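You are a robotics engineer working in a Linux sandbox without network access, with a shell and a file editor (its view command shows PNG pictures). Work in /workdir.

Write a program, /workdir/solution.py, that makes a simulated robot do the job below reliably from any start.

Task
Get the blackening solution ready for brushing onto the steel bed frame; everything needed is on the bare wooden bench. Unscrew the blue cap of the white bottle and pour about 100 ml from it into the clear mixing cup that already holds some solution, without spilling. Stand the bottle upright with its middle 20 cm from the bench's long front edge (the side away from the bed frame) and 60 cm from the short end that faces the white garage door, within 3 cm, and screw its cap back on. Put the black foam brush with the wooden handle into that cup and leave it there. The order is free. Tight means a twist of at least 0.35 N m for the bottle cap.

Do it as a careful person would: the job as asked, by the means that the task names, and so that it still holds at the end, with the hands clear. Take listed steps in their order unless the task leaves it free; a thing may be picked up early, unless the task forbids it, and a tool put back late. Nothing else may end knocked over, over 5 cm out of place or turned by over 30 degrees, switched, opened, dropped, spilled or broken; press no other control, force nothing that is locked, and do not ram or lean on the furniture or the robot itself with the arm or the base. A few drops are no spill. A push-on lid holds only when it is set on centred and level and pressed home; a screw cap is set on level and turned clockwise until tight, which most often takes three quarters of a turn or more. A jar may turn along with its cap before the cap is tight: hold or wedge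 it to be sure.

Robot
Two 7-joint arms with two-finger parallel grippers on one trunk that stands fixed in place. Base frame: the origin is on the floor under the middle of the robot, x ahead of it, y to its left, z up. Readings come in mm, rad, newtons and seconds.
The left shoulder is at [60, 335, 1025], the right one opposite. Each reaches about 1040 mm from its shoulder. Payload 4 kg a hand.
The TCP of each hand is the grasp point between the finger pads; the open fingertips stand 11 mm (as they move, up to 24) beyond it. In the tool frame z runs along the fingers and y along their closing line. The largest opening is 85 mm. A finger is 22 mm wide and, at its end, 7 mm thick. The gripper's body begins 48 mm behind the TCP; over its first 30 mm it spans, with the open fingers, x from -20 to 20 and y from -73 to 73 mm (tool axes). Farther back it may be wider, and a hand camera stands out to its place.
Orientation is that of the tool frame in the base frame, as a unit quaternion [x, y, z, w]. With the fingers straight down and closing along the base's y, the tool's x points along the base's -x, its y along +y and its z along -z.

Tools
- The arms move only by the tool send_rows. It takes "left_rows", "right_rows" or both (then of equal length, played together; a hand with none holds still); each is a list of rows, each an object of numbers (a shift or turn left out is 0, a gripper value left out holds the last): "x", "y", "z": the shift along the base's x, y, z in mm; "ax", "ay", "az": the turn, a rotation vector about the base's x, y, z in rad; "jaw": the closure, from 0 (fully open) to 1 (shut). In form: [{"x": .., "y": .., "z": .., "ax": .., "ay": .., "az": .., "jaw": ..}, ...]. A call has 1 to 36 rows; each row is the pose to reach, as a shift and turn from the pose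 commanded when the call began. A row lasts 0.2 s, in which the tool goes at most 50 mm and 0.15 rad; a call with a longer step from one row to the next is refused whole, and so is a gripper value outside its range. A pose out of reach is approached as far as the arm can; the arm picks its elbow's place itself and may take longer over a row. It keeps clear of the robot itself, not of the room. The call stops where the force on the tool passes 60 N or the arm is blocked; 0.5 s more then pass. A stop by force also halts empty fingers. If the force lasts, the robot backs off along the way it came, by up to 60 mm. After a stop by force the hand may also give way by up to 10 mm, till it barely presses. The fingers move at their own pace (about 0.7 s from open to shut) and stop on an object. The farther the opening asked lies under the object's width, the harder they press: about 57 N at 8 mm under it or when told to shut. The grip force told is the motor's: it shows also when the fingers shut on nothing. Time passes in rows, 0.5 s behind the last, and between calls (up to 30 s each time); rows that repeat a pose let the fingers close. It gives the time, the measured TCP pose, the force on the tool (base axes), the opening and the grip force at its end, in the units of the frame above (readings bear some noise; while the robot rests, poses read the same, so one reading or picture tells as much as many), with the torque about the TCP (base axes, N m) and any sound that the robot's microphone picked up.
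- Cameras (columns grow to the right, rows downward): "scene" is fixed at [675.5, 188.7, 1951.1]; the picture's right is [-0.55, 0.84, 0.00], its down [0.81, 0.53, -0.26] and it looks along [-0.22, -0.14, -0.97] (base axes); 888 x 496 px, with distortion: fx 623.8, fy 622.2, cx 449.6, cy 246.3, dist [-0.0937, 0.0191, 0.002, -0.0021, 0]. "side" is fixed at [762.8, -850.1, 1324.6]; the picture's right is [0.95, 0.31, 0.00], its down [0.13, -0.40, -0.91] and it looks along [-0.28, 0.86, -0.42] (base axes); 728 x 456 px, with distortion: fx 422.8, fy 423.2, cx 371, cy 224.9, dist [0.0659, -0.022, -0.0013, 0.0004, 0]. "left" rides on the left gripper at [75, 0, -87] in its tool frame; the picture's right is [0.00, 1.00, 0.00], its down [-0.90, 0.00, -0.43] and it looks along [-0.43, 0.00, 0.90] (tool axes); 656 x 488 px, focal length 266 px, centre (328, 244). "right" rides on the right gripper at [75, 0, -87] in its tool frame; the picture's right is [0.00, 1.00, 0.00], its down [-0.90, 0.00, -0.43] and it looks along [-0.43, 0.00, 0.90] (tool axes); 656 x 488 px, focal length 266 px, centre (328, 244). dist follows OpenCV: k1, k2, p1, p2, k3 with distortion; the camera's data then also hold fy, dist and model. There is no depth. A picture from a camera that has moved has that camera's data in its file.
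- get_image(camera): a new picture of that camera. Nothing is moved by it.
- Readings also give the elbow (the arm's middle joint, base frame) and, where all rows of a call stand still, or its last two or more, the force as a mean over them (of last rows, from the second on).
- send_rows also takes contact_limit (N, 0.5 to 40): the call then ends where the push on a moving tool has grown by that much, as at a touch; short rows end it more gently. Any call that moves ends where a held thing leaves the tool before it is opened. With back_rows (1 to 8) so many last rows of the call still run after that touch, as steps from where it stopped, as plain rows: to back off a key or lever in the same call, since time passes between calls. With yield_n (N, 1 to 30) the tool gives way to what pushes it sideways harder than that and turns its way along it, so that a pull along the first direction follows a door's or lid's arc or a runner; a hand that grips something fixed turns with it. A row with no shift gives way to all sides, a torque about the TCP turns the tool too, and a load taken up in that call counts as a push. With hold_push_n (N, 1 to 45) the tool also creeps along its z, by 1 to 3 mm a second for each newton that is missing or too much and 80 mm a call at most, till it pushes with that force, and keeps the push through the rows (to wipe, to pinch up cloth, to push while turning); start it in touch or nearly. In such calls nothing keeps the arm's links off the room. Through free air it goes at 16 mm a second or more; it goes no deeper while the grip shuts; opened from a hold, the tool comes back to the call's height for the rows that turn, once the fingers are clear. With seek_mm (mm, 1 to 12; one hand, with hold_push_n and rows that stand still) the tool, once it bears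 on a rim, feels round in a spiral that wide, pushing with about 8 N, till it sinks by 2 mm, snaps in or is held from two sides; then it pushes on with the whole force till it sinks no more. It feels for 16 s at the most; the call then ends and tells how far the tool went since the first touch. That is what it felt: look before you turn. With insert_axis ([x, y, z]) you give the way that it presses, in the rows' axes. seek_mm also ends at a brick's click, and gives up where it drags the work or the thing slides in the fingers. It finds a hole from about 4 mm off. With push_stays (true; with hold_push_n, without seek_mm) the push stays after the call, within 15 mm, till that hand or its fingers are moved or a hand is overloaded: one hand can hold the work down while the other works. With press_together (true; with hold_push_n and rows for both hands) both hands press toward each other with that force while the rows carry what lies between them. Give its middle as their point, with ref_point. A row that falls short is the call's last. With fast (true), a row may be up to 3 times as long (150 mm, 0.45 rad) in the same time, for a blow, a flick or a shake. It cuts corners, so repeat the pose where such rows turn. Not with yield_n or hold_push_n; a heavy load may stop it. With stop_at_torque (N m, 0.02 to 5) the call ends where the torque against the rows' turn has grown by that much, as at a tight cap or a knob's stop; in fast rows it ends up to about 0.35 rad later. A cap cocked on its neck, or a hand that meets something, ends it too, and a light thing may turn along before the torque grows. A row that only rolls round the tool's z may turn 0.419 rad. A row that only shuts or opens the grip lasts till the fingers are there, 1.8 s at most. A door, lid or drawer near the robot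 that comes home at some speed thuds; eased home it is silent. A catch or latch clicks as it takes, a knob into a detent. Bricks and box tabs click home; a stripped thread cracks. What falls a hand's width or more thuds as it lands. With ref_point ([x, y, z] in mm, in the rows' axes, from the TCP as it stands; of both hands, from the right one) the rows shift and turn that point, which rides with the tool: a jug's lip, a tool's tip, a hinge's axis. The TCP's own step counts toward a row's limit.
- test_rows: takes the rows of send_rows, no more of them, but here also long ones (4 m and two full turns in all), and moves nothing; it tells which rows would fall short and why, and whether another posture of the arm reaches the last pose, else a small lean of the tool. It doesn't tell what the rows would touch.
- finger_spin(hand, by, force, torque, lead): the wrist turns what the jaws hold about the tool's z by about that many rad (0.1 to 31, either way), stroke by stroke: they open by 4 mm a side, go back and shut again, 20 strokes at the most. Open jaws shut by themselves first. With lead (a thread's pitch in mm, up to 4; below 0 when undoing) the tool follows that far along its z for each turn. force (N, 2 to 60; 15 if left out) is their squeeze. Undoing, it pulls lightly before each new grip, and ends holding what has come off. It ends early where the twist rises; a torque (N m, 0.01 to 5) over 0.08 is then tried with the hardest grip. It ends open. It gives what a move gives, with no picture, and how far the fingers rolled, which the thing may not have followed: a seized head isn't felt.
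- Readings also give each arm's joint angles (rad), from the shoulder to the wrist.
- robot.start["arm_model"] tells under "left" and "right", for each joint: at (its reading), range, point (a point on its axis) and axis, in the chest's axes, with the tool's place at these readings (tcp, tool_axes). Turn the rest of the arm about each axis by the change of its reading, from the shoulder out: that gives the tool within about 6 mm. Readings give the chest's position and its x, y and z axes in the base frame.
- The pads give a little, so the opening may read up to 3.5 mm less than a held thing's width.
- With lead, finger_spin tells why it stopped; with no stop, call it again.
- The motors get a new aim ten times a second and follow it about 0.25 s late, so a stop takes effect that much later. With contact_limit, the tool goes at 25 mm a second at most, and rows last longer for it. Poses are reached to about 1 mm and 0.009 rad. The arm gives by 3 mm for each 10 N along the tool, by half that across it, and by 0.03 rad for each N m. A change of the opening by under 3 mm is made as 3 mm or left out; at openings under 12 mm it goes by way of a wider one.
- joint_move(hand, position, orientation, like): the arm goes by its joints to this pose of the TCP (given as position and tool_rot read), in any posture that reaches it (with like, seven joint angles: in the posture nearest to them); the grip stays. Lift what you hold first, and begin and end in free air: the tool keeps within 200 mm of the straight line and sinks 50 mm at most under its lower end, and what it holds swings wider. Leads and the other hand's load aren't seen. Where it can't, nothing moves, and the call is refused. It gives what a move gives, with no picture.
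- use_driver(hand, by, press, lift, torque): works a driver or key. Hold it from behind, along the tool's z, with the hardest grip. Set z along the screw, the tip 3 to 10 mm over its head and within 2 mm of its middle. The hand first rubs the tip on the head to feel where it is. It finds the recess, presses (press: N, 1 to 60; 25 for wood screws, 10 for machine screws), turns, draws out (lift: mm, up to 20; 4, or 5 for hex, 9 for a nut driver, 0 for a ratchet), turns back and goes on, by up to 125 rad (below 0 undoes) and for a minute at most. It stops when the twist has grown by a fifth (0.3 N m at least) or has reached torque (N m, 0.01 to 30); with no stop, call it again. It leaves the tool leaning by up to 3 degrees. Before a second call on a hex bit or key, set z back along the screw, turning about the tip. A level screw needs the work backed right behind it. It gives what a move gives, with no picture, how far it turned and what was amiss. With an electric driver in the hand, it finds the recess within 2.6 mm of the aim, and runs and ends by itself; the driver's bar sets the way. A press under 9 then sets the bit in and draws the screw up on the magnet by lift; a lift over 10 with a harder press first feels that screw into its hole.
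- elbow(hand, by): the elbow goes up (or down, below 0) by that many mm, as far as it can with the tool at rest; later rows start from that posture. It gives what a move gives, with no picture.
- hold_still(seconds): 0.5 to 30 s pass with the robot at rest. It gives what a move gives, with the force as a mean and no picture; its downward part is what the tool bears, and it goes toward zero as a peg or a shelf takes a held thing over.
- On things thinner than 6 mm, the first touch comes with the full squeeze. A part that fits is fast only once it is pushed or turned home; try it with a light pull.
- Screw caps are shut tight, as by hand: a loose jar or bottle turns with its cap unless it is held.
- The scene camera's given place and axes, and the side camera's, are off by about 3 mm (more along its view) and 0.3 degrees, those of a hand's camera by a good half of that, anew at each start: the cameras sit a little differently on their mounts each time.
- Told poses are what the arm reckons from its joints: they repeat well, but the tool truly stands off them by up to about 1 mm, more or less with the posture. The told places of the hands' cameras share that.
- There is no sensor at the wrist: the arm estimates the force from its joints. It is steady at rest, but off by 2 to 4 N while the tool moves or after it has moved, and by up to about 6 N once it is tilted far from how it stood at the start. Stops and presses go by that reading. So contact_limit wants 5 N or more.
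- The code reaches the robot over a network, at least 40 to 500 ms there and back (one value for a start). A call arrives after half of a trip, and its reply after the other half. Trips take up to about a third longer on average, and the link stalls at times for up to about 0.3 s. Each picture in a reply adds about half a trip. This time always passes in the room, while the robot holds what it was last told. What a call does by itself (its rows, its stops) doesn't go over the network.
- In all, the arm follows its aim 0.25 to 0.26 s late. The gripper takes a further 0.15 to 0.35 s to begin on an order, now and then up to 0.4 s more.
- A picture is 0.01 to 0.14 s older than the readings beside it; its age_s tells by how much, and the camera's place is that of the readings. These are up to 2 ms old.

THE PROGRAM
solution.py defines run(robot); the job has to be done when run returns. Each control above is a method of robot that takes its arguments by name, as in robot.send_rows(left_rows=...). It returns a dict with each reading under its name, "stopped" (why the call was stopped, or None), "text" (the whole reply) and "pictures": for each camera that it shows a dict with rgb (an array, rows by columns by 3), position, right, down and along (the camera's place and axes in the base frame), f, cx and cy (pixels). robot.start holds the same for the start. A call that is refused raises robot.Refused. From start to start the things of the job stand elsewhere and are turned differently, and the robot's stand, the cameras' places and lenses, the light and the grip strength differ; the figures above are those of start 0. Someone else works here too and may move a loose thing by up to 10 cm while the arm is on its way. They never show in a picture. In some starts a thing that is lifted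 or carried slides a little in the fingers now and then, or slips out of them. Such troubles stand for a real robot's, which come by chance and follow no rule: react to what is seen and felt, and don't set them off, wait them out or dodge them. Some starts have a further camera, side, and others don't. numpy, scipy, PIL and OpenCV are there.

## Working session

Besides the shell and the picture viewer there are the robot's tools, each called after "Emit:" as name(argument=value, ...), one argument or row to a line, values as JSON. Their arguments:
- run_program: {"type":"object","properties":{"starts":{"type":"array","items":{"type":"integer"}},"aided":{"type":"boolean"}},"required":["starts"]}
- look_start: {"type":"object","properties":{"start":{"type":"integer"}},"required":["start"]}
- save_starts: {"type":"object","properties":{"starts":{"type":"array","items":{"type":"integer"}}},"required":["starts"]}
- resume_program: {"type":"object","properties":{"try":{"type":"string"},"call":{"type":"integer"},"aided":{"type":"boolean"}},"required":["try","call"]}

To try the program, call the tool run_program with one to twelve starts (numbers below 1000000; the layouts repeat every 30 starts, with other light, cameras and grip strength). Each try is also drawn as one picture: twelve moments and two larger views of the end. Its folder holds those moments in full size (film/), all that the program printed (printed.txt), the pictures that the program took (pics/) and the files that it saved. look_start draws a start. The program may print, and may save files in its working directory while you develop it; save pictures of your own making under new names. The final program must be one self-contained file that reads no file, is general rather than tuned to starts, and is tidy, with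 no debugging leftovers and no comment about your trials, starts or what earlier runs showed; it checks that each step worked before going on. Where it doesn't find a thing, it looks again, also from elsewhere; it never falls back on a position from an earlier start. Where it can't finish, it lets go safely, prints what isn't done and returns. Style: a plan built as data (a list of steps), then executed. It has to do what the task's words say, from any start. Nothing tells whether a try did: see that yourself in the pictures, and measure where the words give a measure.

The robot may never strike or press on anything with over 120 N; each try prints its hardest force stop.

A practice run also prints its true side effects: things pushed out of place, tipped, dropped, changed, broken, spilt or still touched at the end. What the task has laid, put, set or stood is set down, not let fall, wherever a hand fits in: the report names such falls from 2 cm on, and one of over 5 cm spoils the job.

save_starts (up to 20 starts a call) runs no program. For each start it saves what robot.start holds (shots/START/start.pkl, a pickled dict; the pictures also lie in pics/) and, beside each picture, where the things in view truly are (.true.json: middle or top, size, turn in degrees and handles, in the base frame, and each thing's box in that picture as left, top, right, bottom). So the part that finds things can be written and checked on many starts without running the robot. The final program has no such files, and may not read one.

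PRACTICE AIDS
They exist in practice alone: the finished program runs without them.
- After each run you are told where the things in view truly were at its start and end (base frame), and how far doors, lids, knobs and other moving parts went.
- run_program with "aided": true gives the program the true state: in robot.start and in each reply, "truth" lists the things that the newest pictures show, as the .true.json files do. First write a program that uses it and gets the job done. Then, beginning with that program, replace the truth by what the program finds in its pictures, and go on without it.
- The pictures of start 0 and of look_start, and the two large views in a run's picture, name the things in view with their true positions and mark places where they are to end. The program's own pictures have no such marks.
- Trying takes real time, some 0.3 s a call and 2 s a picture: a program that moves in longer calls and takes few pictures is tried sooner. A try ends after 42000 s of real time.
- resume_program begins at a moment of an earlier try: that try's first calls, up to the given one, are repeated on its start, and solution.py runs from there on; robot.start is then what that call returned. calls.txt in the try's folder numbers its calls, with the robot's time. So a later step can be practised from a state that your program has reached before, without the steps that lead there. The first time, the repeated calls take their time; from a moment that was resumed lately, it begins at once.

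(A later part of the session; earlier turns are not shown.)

```bash
cd /workdir && cat src/e_hand.py
```

```text
# ---------------------------------------------------------------- moving

FULL_OPENING = 85.0
NO_BALLS = np.zeros((0, 4))


def strain(margin, least, ample):
    """The cost of a margin: 0 where it is ample, 1 at the least that will do, endless below that."""
    return np.where(margin < least, np.inf, (np.maximum(ample - margin, 0) / (ample - least)) ** 2)


def listed(values):
    return [float(v) for v in values]


class Link:
    """The robot with its newest readings."""

    def __init__(self, robot):
        self.robot, self.readings = robot, robot.start

    def call(self, control, **arguments):
        try:
            reply = getattr(self.robot, control)(**arguments)
        except self.robot.Refused as refusal:
            raise Refusal(f"{control} was refused: {refusal}")
        if "left_position" in reply:
            self.readings = reply
        return reply

    def picture(self, camera):
        return self.call("get_image", camera=camera)["pictures"][camera]


class Hand:
    """One hand with its arm. Its load is what it holds, as balls in the tool frame."""

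    def __init__(self, link, name):
        self.link, self.name, self.arm = link, name, Arm(link.robot.start, name)
        self.room, self.other, self.load = None, None, NO_BALLS

    def read(self, key):
        return np.array(self.link.readings[f"{self.name}_{key}"], float)

    @property
    def p(self):
        return self.read("position")

    @property
    def R(self):
        return Rotation.from_quat(self.read("tool_rot")).as_matrix()

    @property
    def width(self):
        return float(self.read("grip_width"))

    @property
    def body(self):
        return np.vstack([hand_balls(self.width), self.load])

    @property
    def balls(self):
        return self.arm.balls(self.p, self.R, self.read("elbow"), self.body)

    def view(self, *in_front):
        picture = self.link.picture(self.name)
        return View(picture, [self.p + block @ self.R.T for block in hand_blocks(self.width)] + list(in_front))

    def gap(self, p, R, elbow, body, skip, others):
        balls = self.arm.balls(p, R, elbow, body)
        return np.minimum(self.room.clearance(balls, skip), gap_between(balls, others))

    def cost(self, p, R, body, skip=(), others=NO_BALLS, least=6.0, ample=45.0):
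        """The cost of each path, a row of poses: how near it comes to the arm's limits and to what is in the way."""
        R = np.broadcast_to(R, p.shape + (3,))
        q, elbow, ease = self.arm.solve(p, R)
        cost = strain(ease.min(-1), 8, 60)
        cost[np.abs(np.diff(q, axis=-2)).max((-1, -2), initial=0) > 1.3] = np.inf
        for batch in np.array_split(np.flatnonzero(np.isfinite(cost)), 1 + ease.size // 5000):
            cost[batch] += strain(self.gap(p[batch], R[batch], elbow[batch], body, skip, others).min(-1), least, ample)
        return cost

    def send(self, rows, **options):
        return self.link.call("send_rows", **{f"{self.name}_rows": rows}, **options)

    def rows(self, p, R):
        moves = np.c_[p - self.p, turn_vector(R @ self.R.T)]
        return [dict(zip(("x", "y", "z", "ax", "ay", "az"), listed(move))) for move in moves]

    def follow(self, p, R, step=35.0, swing=0.12, **options):
        """Goes through the poses, at most step and swing a row. Tells whether it was stopped on the way."""
        p = np.vstack([self.p, p])
        R = np.concatenate([[self.R], np.broadcast_to(R, (len(p) - 1, 3, 3))])
        shifts, turns = np.diff(p, axis=0), turn_vector(R[1:] @ np.swapaxes(R[:-1], 1, 2))
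        marks = np.append(0, np.cumsum(np.maximum(norm(shifts) / step, norm(turns) / swing) + 1e-6))
        count = int(np.ceil(marks[-1]))
        index = np.interp(np.append(np.arange(count) + 0.5, count) / count * marks[-1], marks, np.arange(len(p)))
        k = np.minimum(index.astype(int), len(shifts) - 1)
        p, R = p[k] + (index - k)[:, None] * shifts[k], turn(turns[k], index - k) @ R[k]
        for part in np.array_split(np.arange(len(p)), 1 + len(p) // 22):
            stopped = self.send(self.rows(p[part], R[part]), **options)["stopped"]
            if stopped:
                note(self.name, "stopped:", stopped, self.p, self.read("force"))  #dbg
                return stopped
        return None

    def go(self, p, R=None, **pace):
        """Goes through the poses and makes sure that it has arrived."""
        p = np.reshape(p, (-1, 3))
        R = np.broadcast_to(self.R if R is None else R, p.shape + (3,))
        stopped = self.follow(p, R, **pace)
        if stopped or norm(self.p - p[-1]) > 8 or norm(turn_vector(R[-1] @ self.R.T)) > 0.06:
            note(self.name, "short", self.p, p[-1], self.read("joint angles"), self.link.readings["text"][-300:])  #dbg
            raise Trouble(f"the {self.name} hand did not get there ({stopped or 'out of reach'})")

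    def touch(self, p, force=7.0, step=2.0):
        """Creeps straight toward p. Tells whether it has met something."""
        return bool(self.follow([p], self.R, step=step, contact_limit=force))

    def grip(self, opening):
        """Asks for that opening and waits for the fingers."""
        self.send([{"jaw": float(np.clip(1 - opening / FULL_OPENING, 0, 1))}] * 3)

    def roll(self, angle):
        """Turns about the tool's z."""
        count = int(np.ceil(abs(angle) / 0.35))
        turns = np.outer(np.arange(1, count + 1) / count * angle, self.R[:, 2])
        if self.send([dict(zip(("ax", "ay", "az"), listed(v))) for v in turns])["stopped"]:
            raise Trouble(f"the {self.name} hand could not roll")

    def plan_travel(self, p, R):
        """The cheapest way to the pose: straight up, by the joints through some postures, straight down."""
        q, body = self.read("joint angles"), self.body
        others = np.vstack([self.other.balls, self.arm.stand])
        heights = np.array([0.0, 50, 110, 180, 260])

        def column(p, R):
            path = p + heights[:, None, None] * np.linspace(0, 1, 6)[:, None] * UP
            R = np.broadcast_to(R, path.shape + (3,))
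            angles, elbow, ease = self.arm.solve(path, R)
            gap = self.gap(path, R, elbow, body, (), others)
            fine = (ease.min(1) >= min(ease[0, 0], 8) - 1) & (gap.min(1) >= min(gap[0, 0], 15) - 4)
            fine &= np.abs(np.diff(angles, axis=1)).max((1, 2)) < 0.6
            return angles[:, -1], np.flatnonzero(fine)

        def best_way(i, j, postures):
            legs = np.diff(postures, axis=1)
            paths = postures[:, :-1, None] + np.linspace(0, 1, 24)[:, None] * legs[:, :, None]
            tcp, axes, elbow = self.arm.forward(paths)
            gap = self.gap(tcp, axes, elbow, body, (), others).min((1, 2))
            cost = (2 * strain(gap, 15, 65) + (heights[i] + heights[j]) / 800 + np.abs(legs).max(-1).sum(-1) / 12
                    + norm(np.diff(tcp, axis=2)).sum((1, 2)) / 2500)
            k = np.argmin(cost)
            return cost[k], heights[i[k]], heights[j[k]], postures[k, 1:]

        tops, rises = column(self.p, self.R)
        overs, lifts = column(p, R)
        tops += q - tops[0]
        i, j = grid(rises, lifts)
        best = best_way(i, j, np.stack([tops[i], overs[j]], 1))
        random = np.random.default_rng(0)
        for spread in (0.6, 1.0, 1.4):
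            if best[0] < 1.2:
                break
            i, j = random.choice(rises, 250), random.choice(lifts, 250)
            via = tops[i] + random.uniform(0.1, 0.9, (250, 7)) * (overs[j] - tops[i])
            via += spread * random.normal(0, (0.3, 0.3, 0.2, 0.3, 0.4, 0.4, 0.4), (250, 7))
            via = np.clip(via, 0.2 - self.arm.limit, self.arm.limit - 0.2)
            via[:, 3] = np.maximum(via[:, 3], 0.4)
            best = min(best, best_way(i, j, np.stack([tops[i], via, overs[j]], 1)), key=lambda way: way[0])
        return best

    def travel(self, p, R):
        """Goes to the pose through free air, into the posture with the elbow up."""
        cost, rise, lift, postures = self.plan_travel(p, R)
        note(self.name, "travel", p, "cost %.2f" % cost, rise, lift, len(postures), postures[-1])  #dbg
        if not np.isfinite(cost):
            raise Trouble(f"there is no free way for the {self.name} hand")
        if rise:
            self.go(self.p + rise * UP)
        stops = [self.read("joint angles")]
        for posture in postures:
            legs = 1 + int(np.max(np.abs(posture - stops[-1]) / (1.3, 1.3, 1.3, 1.3, 1.6, 1.6, 3.2)))
            stops += list(np.linspace(stops[-1], posture, legs + 1)[1:])
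        poses = [self.arm.forward(stop)[:2] for stop in stops[1:-1]] + [(p + lift * UP, R)]
        for posture, pose in zip(stops[1:], poses):
            self.swing(posture, *pose)
        if lift or norm(self.p - p) > 3:
            self.go(p, R)

    def swing(self, posture, p, R):
        """Goes by the joints to the posture or, where the robot won't, by rows along the same way."""
        try:
            stopped = self.link.call("joint_move", hand=self.name, position=listed(p), like=listed(posture),
                                     orientation=listed(Rotation.from_matrix(R).as_quat()))["stopped"]
        except Refusal:
            note("joint_move refused", self.read("joint angles"), posture)  #dbg
            stopped = self.follow(*self.arm.forward(np.linspace(self.read("joint angles"), posture, 12)[1:])[:2])
        if np.abs(self.read("joint angles") - posture).max() > 0.15: note("posture off", self.read("joint angles"), posture)  #dbg
        if stopped or norm(self.p - p) > 25:
            note("swing stopped", stopped, self.p, p)  #dbg
            raise Trouble(f"the {self.name} arm was stopped on its way ({stopped or 'out of reach'})")

    def upright(self, p, wrist=None):
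        """The tool's axes for pointing straight down at p, with the last joint at that angle or about as it is."""
        if wrist is None:
            wrist = np.clip(self.read("joint angles")[6], -2.4, 2.4)
        R = tool_axes(rad(np.arange(0, 360, 2.0)), np.pi / 2)
        return R[np.argmin(np.abs(self.arm.solve(np.tile(p, (len(R), 1)), R)[0][:, 6] - wrist))]

    def park(self):
        """Goes out of the way of the other arm and of the scene camera."""
        rest = self.arm.shoulder + (305, np.sign(self.arm.shoulder[1]) * 215, 130)
        if norm(self.p - rest) > 60:
            self.travel(rest, self.upright(rest))
```

```bash
cd /workdir && cat src/f_plan.py
```

```text
# ---------------------------------------------------------------- planning

GRIP_PITCH, GRIP_HEIGHT, GRIP_SHORT, STAND_OFF = rad(13), 83.0, 5.0, 115.0
CAP_GRIP, CAP_LOOK, CAP_OPENING, WRIST_END = 7.0, 91.0, 52.0, 2.6
LOW_CARRY, HIGH_CARRY = 26.0, RIM_HEIGHT + 26
LIP_BEYOND, LIP_CLEARANCE, DRY_TILT, MOST_TILT = 2.0, 11.0, rad(56), rad(108)
BRUSH_OPENING, BRUSH_STAND_OFF, CUP_FLOOR = 64.0, 100.0, 4.0

BOTTLE_BALLS = np.vstack([np.c_[26 * heading(rad(np.arange(0, 360, 45.0))) + 11 * UP, np.full(8, 12.0)],
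                          [(0, 0, 38, 38), (0, 0, 76, 38), (0, 0, 112, 38), (0, 0, 145, 22), (0, 0, 160, 19)]])
CAP_BALLS = np.array([(0.0, 0.0, 14.0, 20.0)])
TURNING_HAND = np.array([(0, 0, 10, 35), (0, 0, -50, 70), (0, 0, -125, 110), (0, 0, -240, 55)], float)
BRUSH_BALLS = np.array([(x, 0, 0, 8) for x in (-80, -60, -40, -20, 0, 20)]
                       + [(x, y, 0, 10) for x in (31, 47, 63, 79) for y in (-17, 0, 17)], float)


class Grip:
    """Where a held thing's frame lies in the tool frame. Several grips may be stacked."""

    def __init__(self, tool_p, tool_R):
        """From the tool's pose in the thing's frame."""
        self.tool_p, self.tool_R = tool_p, tool_R

    def __getitem__(self, index):
        return Grip(self.tool_p[index], self.tool_R[index])

    def tool(self, p, R):
        """The tool's pose with the thing at p, R."""
        return p + apply(R, self.tool_p), R @ self.tool_R

    def thing(self, p, R):
        """The thing's pose with the tool at p, R."""
        R = R @ np.swapaxes(self.tool_R, -1, -2)
        return p - apply(R, self.tool_p), R

    def load(self, balls):
        return place_balls(balls, *self.thing(np.zeros(3), np.eye(3)))


SIDE_GRIP = Grip(np.array([-GRIP_SHORT, 0, GRIP_HEIGHT]), tool_axes(0.0, GRIP_PITCH))


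def cheapest(cost, what):
    best = np.argmin(cost)
    if not np.isfinite(cost[best]):
        raise Trouble(f"there is no way to {what}")
    return best


def side_approach(xy, yaw, back):
    """The tool's pose that far back from holding the standing bottle."""
    return SIDE_GRIP.tool(on_bench(xy) - np.asarray(back)[..., None] * heading(yaw), turn(UP, yaw))


def side_costs(hand, xy):
    """Directions from which to take or leave the bottle standing at xy, and their costs."""
    yaws = rad(np.arange(-120, 121, 5.0))
    p, R = side_approach(xy, yaws[:, None], np.linspace(0, STAND_OFF, 4))
    p = np.concatenate([p, p[:, -1:] + 60 * UP], 1)
    return yaws, hand.cost(p, R, hand_balls(FULL_OPENING), ("bottle", "bench", "brush"))


def plan_carry(hand, grip, start, end, others):
    """A level way for the held bottle between two places (x, y, height, yaw): its cost and the tool's poses."""
    lifts = [lift for lift in (LOW_CARRY, 50.0, HIGH_CARRY, HIGH_CARRY + 60) if lift >= max(start[2], end[2]) - 12]
    lifts, skip = lifts or [start[2]], ("bottle", "bench")
    t = np.linspace(0, 1, 13)[:, None]
    bends = np.arange(-140, 141, 70.0)
    dx, dy, lift, dyaw = grid(bends, bends, lifts, rad([-35, 0, 35]))
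    way = start + t * (end - start) + 4 * t * (1 - t) * np.c_[dx, dy, 0 * dx, dyaw][:, None]
    way[..., 2] = lift[:, None]
    way = np.concatenate([np.tile(start, (len(way), 1, 1)), way, np.tile(end, (len(way), 1, 1))], 1)
    at, axes = on_bench(way, way[..., 2]), turn(UP, way[..., 3])
    p, R = grip.tool(at, axes)
    load = place_balls(BOTTLE_BALLS, at, axes)
    load_gap = np.minimum(hand.room.clearance(load, skip), gap_between(load, others))[:, 1:-1].min(1)
    cost = (hand.cost(p, R, hand_balls(hand.width), skip, others) + strain(load_gap, 6, 26)
            + np.hypot(dx, dy) / 400 + np.abs(dyaw) / 4 + (lift - min(lifts)) / 250)
    best = np.argmin(cost)
    return cost[best], (p[best, 1:-1], R[best, 1:-1])


def best_carry(hand, grip, start, ends, costs, what):
    """Among the cheapest ends, the best one together with the way there."""
    best = (np.inf,)
    for k in np.argsort(costs)[:10]:
        if costs[k] < best[0]:
            cost, way = plan_carry(hand, grip, start, ends[k], hand.other.balls)
            best = min(best, (costs[k] + 0.5 * cost, ends[k], way), key=lambda choice: choice[0])
    if not np.isfinite(best[0]):
        raise Trouble(f"there is no way to {what}")
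    return best[1:]


def standing_gap(room, xy):
    """How far the bottle would stand from other things at each place."""
    return room.clearance(place_balls(BOTTLE_BALLS, on_bench(xy), np.eye(3)), ("bottle", "bench"))


def over_cap(hand, xy, top):
    """The tool's poses for holding, and for looking at, a cap whose top is that high at each place."""
    p = on_bench(xy[..., None, :], top + np.array([CAP_GRIP, CAP_LOOK + 20]))
    toward = p[..., :1, :] - hand.arm.shoulder
    return p, tool_axes(np.arctan2(toward[..., 1], toward[..., 0]), np.pi / 2)


def work_costs(left, right, places):
    """The cost of working the cap with the bottle at each place (x, y, height, yaw)."""
    room, taking = left.room, NO_BALLS
    if room.cap is not None:
        taking = place_balls(TURNING_HAND, *over_cap(right, room.cap, CAP_HEIGHT)).reshape(-1, 4)
    p, R = side_approach(places[:, None], places[:, None, 3], np.array([0, 40.0]))
    bottles = place_balls(BOTTLE_BALLS, on_bench(places), np.eye(3))
    return (right.cost(*over_cap(right, places, CAP_TOP), TURNING_HAND, ("bottle",))
            + left.cost(p, R, hand_balls(FULL_OPENING), ("bottle", "bench", "brush"), taking)
            + strain(np.minimum(standing_gap(room, places), gap_between(bottles, taking)), 10, 45)
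            + strain(room.bench.measure(places)[:, 0], BOTTLE_RADIUS + 12, BOTTLE_RADIUS + 45)
            + 2 * np.maximum(places[:, 3] - rad(10), 0))


def plan_work_spot(left, right, grip, start):
    """Where to stand the bottle so that both hands can work on it, and the way there."""
    from_front, from_end, yaw = grid(np.arange(55, 230, 20.0), np.arange(350, 950, 30.0), rad(np.arange(-80, 26, 15.0)))
    places = np.c_[left.room.bench.point(from_front, from_end), 0 * yaw, yaw]
    costs = work_costs(left, right, places) + norm(places[:, :2] - start[:2]) / 1200 + np.abs(yaw - start[3]) / 10
    return best_carry(left, grip, start, places, costs, "stand the bottle within reach of both hands")


def plan_cap_spot(hand):
    """A bare place on the bench for the cap, well away from the other hand."""
    from_front, from_end = grid(np.arange(45, 260, 15.0), np.arange(400, 1200, 20.0))
    xy = hand.room.bench.point(from_front, from_end)
    p, R = over_cap(hand, xy, CAP_HEIGHT)
    apart = gap_between(place_balls(TURNING_HAND, p, R).reshape(len(xy), -1, 4), hand.other.balls)
    costs = (hand.cost(p, R, TURNING_HAND, ("bench", "cap"), least=-15) + strain(apart, 15, 150)
             + strain(from_front, 30, 120) + norm(xy - hand.arm.shoulder[:2]) / 1000)
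    return xy[cheapest(costs, "lay the cap down")]


def pour_poses(grip, cup, yaw, side, tilt):
    """The tool's pose with the bottle tilted to one side of its heading, clear of the rim.

    Upright, the bottle is beside the cup; as it tilts, its lip comes over the cup's middle.
    """
    tilt = np.asarray(tilt, float)
    back = NECK_TOP - np.linspace(0, NECK_TOP, 85)
    bulge = np.interp(NECK_TOP - back, *BOTTLE.T) - NECK_RADIUS
    sine, cosine = np.sin(tilt)[..., None], np.cos(tilt)[..., None]
    over_cup = bulge * cosine - back * sine > -LIP_BEYOND - RIM_RADIUS - LIP_CLEARANCE
    height = RIM_HEIGHT + LIP_CLEARANCE + 15 * ramp(tilt, rad(40), 0)
    height = height + np.max((back * cosine + bulge * sine) * over_cup, -1)
    side = np.asarray(side, float)[..., None]
    R = turn(side * heading(yaw), tilt) @ turn(UP, yaw)
    beyond = LIP_BEYOND - 60 * ramp(tilt, rad(45), 0)[..., None]
    lip = on_bench(cup, height) + beyond * side * heading(yaw - np.pi / 2)
    p, R = grip.tool(lip - apply(R, NECK_TOP * UP - side * (0, NECK_RADIUS, 0)), R)
    balls = place_balls(hand_balls(2 * BOTTLE_RADIUS), p, R)
    room = (balls[..., 3] + LIP_CLEARANCE) ** 2 - np.maximum(norm(balls[..., :2] - cup) - RIM_RADIUS, 0) ** 2
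    lift = (BENCH_TOP + RIM_HEIGHT + np.sqrt(np.abs(room)) - balls[..., 2]) * (room > 0)
    return p + lift.max(-1, initial=0)[..., None] * UP, R


CAMERA_AT = np.array([75.0, 0.0, -87.0])
CAMERA_AXES = np.array([[0, 1, 0], [-0.903, 0, -0.429], [-0.429, 0, 0.903]])


def watch_costs(hand, cup):
    """Poses from which the hand's camera looks down into the cup, past its own fingers, and their costs."""
    toward = cup - hand.arm.shoulder[:2]
    look, distance, steep, down, aside, roll = grid(
        np.arctan2(toward[1], toward[0]) + rad(np.arange(-100, 101, 20.0)), (280, 330, 390), rad([55, 60, 66]),
        rad([0, 8, 16, 24]), rad([-32, -16, 0, 16, 32]), rad(np.arange(-135, 181, 45.0)))
    sight = tool_axes(look, steep, roll)
    eye = on_bench(cup, 35) + 40 * heading(look) - distance[:, None] * sight[..., 2]
    R = sight @ turn((0, 1, 0), down) @ turn((1, 0, 0), aside)
    p = eye - apply(R, CAMERA_AT)
    seen = (rings([(0, 42), (RIM_HEIGHT, RIM_RADIUS + 8)], on_bench(cup)) - eye[:, None]) @ R @ CAMERA_AXES.T
    u, v = np.moveaxis(seen[..., :2] / np.maximum(seen[..., 2:], 1e-3), -1, 0)
    fine = (np.abs(u).max(1) < 1.0) & (v.min(1) > -0.85) & ((v - 0.3 * np.abs(u)).max(1) < 0.03)
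    fine &= norm((p + 14 * R[..., 2])[:, :2] - cup) > RIM_RADIUS + 25
    p, R, eye = p[fine], R[fine], eye[fine]
    cost = hand.cost(p[:, None] + np.array([0, 50.0])[:, None] * UP, R[:, None], hand.body, ("bottle",), least=15)
    cost += ((distance - 280) / 300 + 2 * np.abs(steep - rad(61)) + np.abs(aside) / 5 + np.abs(roll) / 20)[fine]
    order = np.argsort(cost)[:min(900, np.isfinite(cost).sum())]
    return p[order], R[order], eye[order], cost[order]


def in_sight(eyes, cup, balls):
    """For each eye, the share of the liquid's far edge that the balls leave free."""
    away = np.arctan2(cup[1] - eyes[:, 1], cup[0] - eyes[:, 0])
    edge = on_bench(cup, 45) + 41 * heading(away[:, None] + rad(np.arange(-50, 51, 12.5)))
    ray = eyes[:, None] - edge
    ray /= norm(ray)[..., None]
    offsets = balls[:, :3] - edge[..., None, :]
    passing = norm(offsets) ** 2 - np.einsum("erbi,eri->erb", offsets, ray) ** 2
    return np.all(passing > balls[:, 3] ** 2, -1).mean(-1)


def plan_pour(left, right, grip, start, spurned):
    """The heading and side for pouring, the way there, and the pose from which the right hand watches.

    Spurned are places from which watching has failed.
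    """
    room, cup = left.room, left.room.cup
    yaws, sides = grid(rad(np.arange(-100, 101, 10.0)), (-1, 1))
    tilts = rad([0, 22, 45, 68, 88, np.degrees(MOST_TILT)])
    p, R = pour_poses(grip, cup, yaws[:, None], sides[:, None], tilts)
    loads = place_balls(grip.load(BOTTLE_BALLS), p, R)
    costs = (left.cost(p, R, hand_balls(left.width), ("bottle", "cup"))
             + strain(room.clearance(loads, ("bottle", "cup")).min(1), 12, 40)
             + np.abs(yaws - rad(-25)) / 6)
    watch_p, watch_R, eye, watch_cost = watch_costs(right, cup)
    for place in spurned:
        watch_cost += 2 * ramp(norm(eye - place), 130, 30)
    watcher = right.arm.balls(watch_p, watch_R, right.arm.solve(watch_p, watch_R)[1], right.body)
    best = (np.inf,)
    for k in np.argsort(costs)[:24]:
        if not len(watch_cost) or costs[k] + watch_cost.min() >= best[0]:
            break
        pourer = left.arm.balls(p[k], R[k], left.arm.solve(p[k], R[k])[1], left.body)
        watching = (watch_cost + strain(gap_between(watcher, pourer.reshape(-1, 4)), 20, 70)
                    + strain(in_sight(eye, cup, pourer[3:5].reshape(-1, 4)), 0.3, 0.9))
        w = np.argmin(watching)
        if costs[k] + watching[w] < best[0]:
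            foot = grip.thing(p[k, 0], R[k, 0])[0]
            cost, way = plan_carry(left, grip, start, np.r_[foot - BENCH_TOP * UP, yaws[k]], right.balls)
            choice = (costs[k] + watching[w] + 0.5 * cost, yaws[k], sides[k], way, (watch_p[w], watch_R[w]))
            if choice[0] < best[0]: info = (costs[k], watch_cost[w], watching[w], in_sight(eye[w:w + 1], cup, pourer[3:5].reshape(-1, 4))[0], *(eye[w] - on_bench(cup)), *watch_R[w][:, 2])  #dbg
            best = min(best, choice, key=lambda c: c[0])
    if not np.isfinite(best[0]):
        raise Trouble("there is no way to pour into the cup and watch it")
    note("pour plan cost %.2f yaw %d side %d" % (best[0], np.degrees(best[1]), best[2]), np.array(info))  #dbg
    return best[1:]


def brush_grips():
    """Ways to take the lying brush by its handle, with the fingertips just off the bench, and what each costs."""
    along, pitch, roll = grid((-72, -58, -35, -5), rad([50, 63, 77, 90, 103, 117, 130]), (0, np.pi))
    reach = finger_reach(2 * HANDLE_RADIUS)
    height = reach * np.sin(pitch) + 11 * np.abs(np.cos(pitch)) + 1.5
    p = np.c_[along - (reach - 16) * np.cos(pitch), 0 * along, height - FOAM_HEIGHT / 2]
    R = tool_axes(0 * pitch, pitch, roll)
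    balls = place_balls(hand_balls(BRUSH_OPENING, fingers=False), p, R)
    lowest = (balls[..., 2] - balls[..., 3]).min(1) + FOAM_HEIGHT / 2
    return Grip(p, R), 1.5 * np.cos(pitch) ** 2 + (along + 72) / 150 + strain(lowest, 8, 25)


BRUSH_GRIPS, BRUSH_GRIP_COSTS = brush_grips()


def lying(poses):
    """The frames of the brush lying at (x, y, direction of the foam)."""
    return on_bench(poses, FOAM_HEIGHT / 2), turn(UP, poses[..., 2])


def pick_costs(hand, grips, poses):
    """The cost of taking up or laying down the brush; grips and poses broadcast."""
    p, R = grips.tool(*lying(poses))
    path = np.stack([p - BRUSH_STAND_OFF * R[..., 2], p - 45 * R[..., 2], p, p + 50 * UP], -2)
    R = np.broadcast_to(R, p.shape + (3,)).reshape(-1, 1, 3, 3)
    cost = hand.cost(path.reshape(-1, 4, 3), R, hand_balls(BRUSH_OPENING), ("brush", "bench"), hand.other.balls, 0, 25)
    return cost.reshape(p.shape[:-1])


def dip_poses(grips, cup, yaw, lean, height):
    """The tool's pose with the brush foam down in the cup's middle, its tip that high over the cup's floor."""
    R = turn(UP, yaw) @ turn((0, 1, 0), np.pi / 2 + lean)
    foam = on_bench(cup, CUP_FLOOR + FOAM_LENGTH / 2 + height)
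    return grips.tool(foam - (BRUSH_LENGTH - FOAM_LENGTH) / 2 * R[..., 0], R)


def backing_away(p, R):
    """The way of the open hand from the brush in the cup: back, then up."""
    return (p - 45 * R[..., 2] * (1, 1, 0))[..., None, :] + np.array([25, 100.0])[:, None] * UP


def plan_dip(hand, grips):
    """For each grip the cost, yaw and lean of the best way to put the brush into the cup and to back away."""
    yaw, lean = grid(rad(np.arange(0, 360, 12.0)), rad([0, -9, 9, -18, 18]))
    p, R = dip_poses(grips[:, None, None], hand.room.cup, yaw[:, None], lean[:, None], np.linspace(HIGH_CARRY, 0, 3))
    p = np.concatenate([p, backing_away(p[..., -1, :], R[..., 0, :, :])], -2)
    cost = hand.cost(p.reshape(-1, 5, 3), R.reshape(-1, 1, 3, 3), hand_balls(BRUSH_OPENING), ("brush",),
                     hand.other.balls, 4, 20).reshape(p.shape[:2]) + 3 * lean ** 2
    best = np.argmin(cost, 1)
    return cost.min(1), yaw[best], lean[best]


def plan_pick(hands, brush):
    """The hand and grip for the brush and, where no grip serves the cup as well, a better place to lay it first."""
    dips = [plan_dip(hand, BRUSH_GRIPS)[0] + BRUSH_GRIP_COSTS for hand in hands]
    picks = [pick_costs(hand, BRUSH_GRIPS, brush) for hand in hands]
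    direct = np.add(picks, dips)
    h, g = np.unravel_index(np.argmin(direct), direct.shape)
    best = (direct[h, g], hands[h], BRUSH_GRIPS[g], None)
    note("brush direct %.2f" % best[0], hands[h].name, BRUSH_GRIPS.tool_p[g], BRUSH_GRIPS.tool_R[g][:, 2], BRUSH_GRIPS.tool_R[g][:, 0])  #dbg
    if best[0] > 1.6:
        room = hands[0].room
        from_front, from_end, spin = grid((80, 130, 180), np.arange(300, 1100, 70.0), rad(np.arange(-150, 151, 30.0)))
        poses = np.c_[room.bench.point(from_front, from_end), brush[2] + spin]
        balls = place_balls(BRUSH_BALLS, *lying(poses))
        later = np.min([pick_costs(hand, BRUSH_GRIPS[k], poses) + dip[k]
                        for hand, dip in zip(hands, dips) for k in np.argsort(dip)[:3]], 0)
        later += (strain(room.clearance(balls, ("brush", "bench")), 10, 40) + np.abs(spin) / 8
                  + strain(room.bench.measure(balls)[..., 0].min(1), 15, 40))
        for hand, pick in zip(hands, picks):
            first = pick + BRUSH_GRIP_COSTS
            for g in np.argsort(first)[:4]:
                costs = first[g] + pick_costs(hand, BRUSH_GRIPS[g], poses) + later + 1.0
                best = min(best, (costs.min(), hand, BRUSH_GRIPS[g], poses[np.argmin(costs)]), key=lambda c: c[0])
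        note("brush relay %.2f" % best[0], best[1].name, best[3])  #dbg
    if not np.isfinite(best[0]):
        raise Trouble("there is no way to take the brush")
    return best[1:]
```

```bash
cd /workdir && sed -n 1,345p src/g_job.py
```

```text
# ---------------------------------------------------------------- the job

BOTTLE_SQUEEZE, CAP_SQUEEZE = 2 * BOTTLE_RADIUS - 12.5, 2 * CAP_RADIUS - 9
LEAST_SCORES = {"bottle": (0.52, 0.36), "cup": (0.42, 0.42), "brush": (0.66, 0.5), "cap": (0.62, 0.62)}
ATTEMPTS = 5


class Job:
    """The state of the work, and its steps. A step that has failed can be begun again."""

    def __init__(self, robot):
        self.link = Link(robot)
        self.left, self.right = self.hands = Hand(self.link, "left"), Hand(self.link, "right")
        self.left.other, self.right.other = self.right, self.left
        self.room = None
        self.scene_error = np.zeros(3)    # what has to be added to places that the scene camera shows
        self.grip = None                  # how the left hand holds the bottle
        self.bottle_sight = None          # where its camera saw the bottle when it was taken
        self.capped = True                # the cap is on the neck
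        self.cap_seat = None              # how high the left camera saw the cap when it was tight
        self.cap_aim = None               # where the right camera sees a top that is straight under it, in tool axes
        self.cap_sight = None             # where it saw the cap when that was taken
        self.cup_held = None              # the millilitres in the cup before pouring
        self.poured = 0.0
        self.spurned = []                 # places from which the level in the cup was not to be seen
        self.brush_hold = None            # the hand with the brush, its grip, and where the brush lay

    # ------------------------------------------------------------ looking

    def overview(self, camera="scene"):
        picture = dict(self.link.picture(camera))
        if camera == "scene":
            picture["position"] = picture["position"] + self.scene_error
        circle = heading(rad(np.arange(0, 360, 45.0))) @ np.array([picture["right"], picture["down"], picture["along"]])
        return View(picture, [ball[:3] + 0.85 * ball[3] * circle for hand in self.hands for ball in hand.balls])

    def spot(self, name, view, near=None, radius=0):
        """Where the view shows the thing, or None."""
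        close = view.origin[2] < BENCH_TOP + 480
        if name == "brush":
            pose, value = find_brush(view, self.room, near, radius)
        else:
            score = {"cup": rim_score if close else cup_score, "cap": loose_cap_score,
                     "bottle": bottle_score if self.capped else open_bottle_score}[name]
            cup = None if name == "cup" else self.room.cup
            pose, value = find_round(lambda v, xy: score(v, xy) * (cup is None or norm(xy - cup) > RIM_RADIUS),
                                     view, self.room, near, radius)
        note("t %.0f" % self.link.readings["clock"], name, "close" if close else "far", pose, "%.2f" % value)  #dbg
        return pose if value >= LEAST_SCORES[name][int(close)] else None

    def views(self):
        """Ever more looks at the bench: from the fixed cameras, then from the free hands."""
        yield self.overview()
        for hand in self.hands:
            if hand is self.right or self.grip is None:
                hand.park()
        yield self.overview()
        if "side" in self.link.robot.start["pictures"]:
            yield self.overview("side")
        for hand in self.hands:
            for y in () if len(hand.load) else (1.0, 0.1):
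                p = hand.arm.shoulder * (1, y, 1) + (440, 0, 110)
                if np.isfinite(hand.plan_travel(p, tool_axes(0.0, rad(80)))[0]):
                    hand.travel(p, tool_axes(0.0, rad(80)))
                    yield hand.view()
                    hand.park()

    def search(self, name):
        """Notes where the thing is, looking near where it was and then anywhere. Tells whether it is found."""
        known = getattr(self.room, name)
        for view in self.views():
            pose = None if known is None else self.spot(name, view, known, 125)
            if pose is None:
                pose = self.spot(name, view)
            if pose is not None:
                self.note_place(name, pose)
                return True
        return False

    def locate(self, name):
        if not self.search(name):
            raise Trouble(f"the {name} is nowhere to be seen")
        return getattr(self.room, name)

    def note_place(self, name, pose):
        """Takes over a place seen from afar if the thing has been moved; a closer look may have told the old one."""
        known = getattr(self.room, name)
        if known is None or norm(pose[:2] - known[:2]) > 13 or np.abs(wrap(pose[2:] - known[2:])).sum() > 0.08:
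            if known is not None: note("MOVED", name, known, pose)  #dbg
            setattr(self.room, name, pose)

    def update(self):
        """Notes where the things on the bench are now, as far as the scene camera shows them. Gives its view."""
        view = self.overview()
        self.room.set_clutter(carve([view], self.room, self.room.heights))
        for name in LEAST_SCORES:
            known = getattr(self.room, name)
            pose = None if known is None else self.spot(name, view, known, 125)
            if pose is not None:
                self.note_place(name, pose)
        return view

    def survey(self):
        views = [self.overview(), self.left.view(), self.right.view()]
        bench = find_bench(views)
        if bench is None:
            self.set_room(Room(Bench((400.0, 700.0), 0.0)))
            views = list(self.views())[1:]
            bench = find_bench(views)
            if bench is None:
                raise Trouble("the bench's edges are not to be seen")
        note("bench", bench.corner, bench.yaw)  #dbg
        self.set_room(Room(bench))
        for name in ("cup", "bottle", "brush"):
            setattr(self.room, name, self.spot(name, views[0]))
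        self.room.set_clutter(find_clutter(views, self.room))
        for name in ("cup", "bottle", "brush"):
            if getattr(self.room, name) is None and self.search(name):
                self.room.set_clutter(find_clutter(views, self.room))

    def set_room(self, room):
        self.room = self.left.room = self.right.room = room

    # ------------------------------------------------------------ the bottle

    def take_bottle(self):
        """Takes the bottle from the side, looking again all the way in."""
        if self.grip is not None:
            return self.see_bottle()
        left, room = self.left, self.room
        self.right.park()
        if left.width < FULL_OPENING - 3:
            left.grip(FULL_OPENING)
        for _ in range(ATTEMPTS):
            yaws, costs = side_costs(left, self.locate("bottle"))
            yaw = yaws[cheapest(costs + np.abs(yaws - rad(-35)) / 8, "take the bottle")]
            left.travel(*side_approach(room.bottle, yaw, STAND_OFF))
            if self.close_in(yaw):
                return self.squeeze_bottle()
        raise Trouble("the bottle was never where the hand went")

    def close_in(self, yaw):
        """Brings the open fingers round the bottle. Tells whether it has stayed where it was."""
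        left, room = self.left, self.room
        for back, leeway in ((60.0, 25.0), (0.0, 12.0)):
            xy = self.spot("bottle", left.view(), room.bottle, 20)
            if xy is None or norm(xy - room.bottle) > leeway:
                if not back:
                    left.go(*side_approach(room.bottle, yaw, STAND_OFF))
                return False
            room.bottle = xy
            yaws, costs = side_costs(left, xy)
            if np.isinf(costs[np.argmin(np.abs(yaws - yaw))]):
                return False
            left.go(*side_approach(xy, yaw, back), step=16)
        return True

    def squeeze_bottle(self):
        self.left.grip(BOTTLE_SQUEEZE)
        self.grip, self.bottle_sight, self.room.bottle = SIDE_GRIP, None, None
        self.see_bottle()

    def holds_bottle(self):
        return abs(self.left.width - 2 * BOTTLE_RADIUS) < 8 and self.left.read("grasp_force") > 15

    def check_bottle(self):
        if not self.holds_bottle():
            raise Trouble("the bottle is not in the hand")

    def see_bottle(self):
        """Notes how the held bottle sits between the fingers now, and whether its cap is on."""
        self.check_bottle()
        view, (foot, axes) = self.left.view(), SIDE_GRIP.thing(self.left.p, self.left.R)
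        shift, value = find_near(lambda s: held_score(view, foot + s @ axes.T, axes[:, 2]), np.zeros(3),
                                 np.arange(-16, 17, 2.0), np.arange(-3, 4, 1.0), np.arange(-34, 11, 1.0))
        if value > 0.45:
            if self.bottle_sight is None:
                self.bottle_sight = shift
            self.grip = Grip(SIDE_GRIP.tool_p - (shift - self.bottle_sight) * (1, 0, 1), SIDE_GRIP.tool_R)
            self.capped = wears_cap(view, foot + axes @ shift, axes[:, 2])
        note("held", shift, "%.2f" % value, "slid", SIDE_GRIP.tool_p - self.grip.tool_p, self.capped)  #dbg
        self.left.load = self.grip.load(BOTTLE_BALLS)

    def bottle_slide(self):
        return norm(self.grip.tool_p - SIDE_GRIP.tool_p)

    def bottle_place(self):
        """The held bottle's x, y, height over the bench and heading."""
        foot, axes = self.grip.thing(self.left.p, self.left.R)
        return np.r_[foot - BENCH_TOP * UP, np.arctan2(axes[1, 0], axes[0, 0])]

    def carry(self, p, R):
        """Lifts the bottle and takes it along the way."""
        self.left.go(p[0], R[0], step=15)
        self.check_bottle()
        self.left.go(p[1:], R[1:], step=22, swing=0.08)
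        self.see_bottle()

    def set_down(self, place):
        """Lowers the bottle till it stands, and lets it settle between the open fingers."""
        p, R = self.grip.tool(on_bench(place), turn(UP, place[3]))
        self.left.go(p + 15 * UP, R, step=15)
        self.left.touch(p - 1.0 * UP, force=9)
        self.check_bottle()
        note("set down", self.bottle_place())  #dbg
        self.room.bottle = self.bottle_place()[:2]
        self.left.grip(FULL_OPENING)
        self.grip, self.left.load = None, NO_BALLS

    def stand_for_work(self):
        """Has the bottle stand, freshly held, where the right hand reaches its top."""
        self.take_bottle()
        self.update()
        place = self.bottle_place()
        cost = work_costs(self.left, self.right, place[None])[0]
        note("work cost here %.2f" % cost, place)  #dbg
        if place[2] < 3 and self.bottle_slide() < 4 and cost < 0.9:
            return
        self.right.park()
        place, way = plan_work_spot(self.left, self.right, self.grip, place)
        note("work spot", place)  #dbg
        self.carry(*way)
        self.set_down(place)
        self.left.go(*side_approach(self.room.bottle, place[3], 0.0))
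        self.squeeze_bottle()

    def leave_bottle(self, spots, costs):
        """Stands the held bottle on the best of the spots, backs away and looks whether it stands there."""
        start = self.bottle_place()
        spot = spots[cheapest(costs, "find room for the bottle")]
        yaws, costs = side_costs(self.left, spot)
        ends = np.c_[np.tile(spot, (len(yaws), 1)), 0 * yaws, yaws]
        place, way = best_carry(self.left, self.grip, start, ends, costs + np.abs(yaws - start[3]) / 8, "bring the bottle there")
        self.carry(*way)
        self.set_down(place)
        self.left.go(*side_approach(self.room.bottle, place[3], STAND_OFF), step=20)
        xy = self.spot("bottle", self.left.view(), spot, 30)
        if xy is None or norm(xy - spot) > 12:
            raise Trouble("the bottle does not stand where it should")
        self.left.park()

    def place_bottle(self):
        self.take_bottle()
        self.right.park()
        self.update()
        offsets = np.vstack([r * heading(rad(np.arange(0, 360, 45.0)))[:, :2] for r in (0, 8, 16)])
        spots = self.room.bench.point(GOAL_FROM_FRONT, GOAL_FROM_END) + offsets
        self.leave_bottle(spots, strain(standing_gap(self.room, spots), 2, 10) + norm(offsets) / 16)

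    def stand_bottle_aside(self):
        if self.grip is not None:
            spots = self.room.bench.point(*grid(np.arange(80, 230, 20.0), np.arange(150, 800, 30.0)))
            self.leave_bottle(spots, strain(standing_gap(self.room, spots), 10, 70) + norm(spots - self.left.p[:2]) / 1000)

    # ------------------------------------------------------------ the cap

    def look_down(self, view, score, xy):
        """The place of a round top under the right hand."""
        found, value = find_round(score, view, self.room, xy, 20)
        note("top", found, "%.2f" % value, xy)  #dbg
        if value < 0.4:
            raise Trouble("what the hand came for is not under it")
        return found

    def reach_round_cap(self, score, xy, top):
        """Brings the open fingers round the cap; two looks from opposite sides cancel the camera's own error."""
        right, over = self.right, on_bench(xy, top + CAP_LOOK)
        right.grip(CAP_OPENING)
        right.travel(over, right.upright(over, np.pi - WRIST_END))
        first = self.look_down(right.view(), score, xy)
        right.roll(-np.pi * right.arm.sense[6])
        second = self.look_down(right.view(), score, xy)
        if norm(first - second) > 10:
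            raise Trouble("the two looks at the cap disagree")
        xy, R = (first + second) / 2, tool_axes(np.arctan2(right.R[1, 0], right.R[0, 0]), np.pi / 2)
        self.cap_aim = (on_bench(second) - on_bench(xy)) @ R
        right.go(on_bench(xy, top + CAP_GRIP + np.array([60, 26])), R, step=15)
        if right.touch(on_bench(xy, top + CAP_GRIP), force=10, step=4):
            right.go(on_bench(xy, top + CAP_LOOK), R, step=15)
            raise Trouble("the fingers met something on their way round the cap")

    def holds_cap(self):
        return abs(self.right.width - 2 * CAP_RADIUS) < 4 and self.right.read("grasp_force") > 5

    def see_cap(self, view):
        """Where the right camera sees the held cap, from where it belongs, in tool axes."""
        p, R = self.right.p, self.right.R
        shift, value = find_near(lambda s: cap_score(view, p + (s + (CAP_GRIP + CAP_HEIGHT) * UP) @ R.T, -R[:, 2]),
                                 np.zeros(3), np.arange(-12, 13, 1.0), np.arange(-3, 4, 1.0), np.arange(-28, 17, 1.0))
        note("cap in hand", shift, "%.2f" % value, self.right.width)  #dbg
        if value < 0.22 or not self.holds_cap():
            raise Trouble("the cap is not in the hand")
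        return shift

    def spin(self, **how):
        """Turns the cap. Tells why that has stopped."""
        text = self.link.call("finger_spin", hand="right", force=40, **how)["text"]
        note("spin", how, self.right.p, self.right.width, self.right.read("joint angles"), text[text.find("fingers rolled"):].replace("\n", " | "))  #dbg
        self.check_bottle()
        return text.partition("stopped:")[2].strip()

    def cap_level(self):
        """How high the left camera sees the cap on the held bottle; endless where it sees none."""
        view, place = self.left.view(), self.bottle_place()
        foot, value = polish(lambda p: cap_score(view, p), on_bench(place, CAP_TOP - CAP_HEIGHT + 2), (5, 5, 7), 5)
        note("cap seen at", foot - on_bench(place), "%.2f" % value)  #dbg
        return foot[2] if value > 0.4 else np.inf

    def unscrew(self):
        right = self.right
        if self.cap_seat is None:
            self.cap_seat = self.cap_level()
        self.reach_round_cap(top_score, self.bottle_place()[:2], CAP_TOP)
        for _ in range(3):
            self.spin(by=-14.0, torque=1.5, lead=-3.0)
            if self.holds_cap():
                break
        else:
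            raise Trouble("the cap has not come off")
        right.load = CAP_BALLS
        right.go(on_bench(right.p, CAP_TOP + 60), step=8)
        self.see_bottle()
        if self.capped:
            raise Trouble("the cap is still on the neck")

    def lay_cap(self):
        """Lays the cap on the bench if the right hand has it."""
        right = self.right
        if right.load is CAP_BALLS:
            xy = plan_cap_spot(right)
            right.travel(on_bench(xy, 75), right.upright(on_bench(xy, 75)))
            shift = self.see_cap(right.view())
            right.go(on_bench(xy, CAP_HEIGHT + CAP_GRIP + max(shift[2], 0) + 14), step=15)
            right.touch(on_bench(xy, CAP_HEIGHT + CAP_GRIP + 1), force=8)
            note("cap laid", right.p)  #dbg
            right.grip(CAP_OPENING)
            right.load, self.room.cap = NO_BALLS, xy
            right.go(on_bench(xy, CAP_HEIGHT + CAP_LOOK), step=20)
            self.room.cap = self.look_down(right.view(), loose_cap_score, xy)

    def take_cap(self):
        right = self.right
        self.reach_round_cap(loose_cap_score, self.locate("cap"), CAP_HEIGHT + 2)
```

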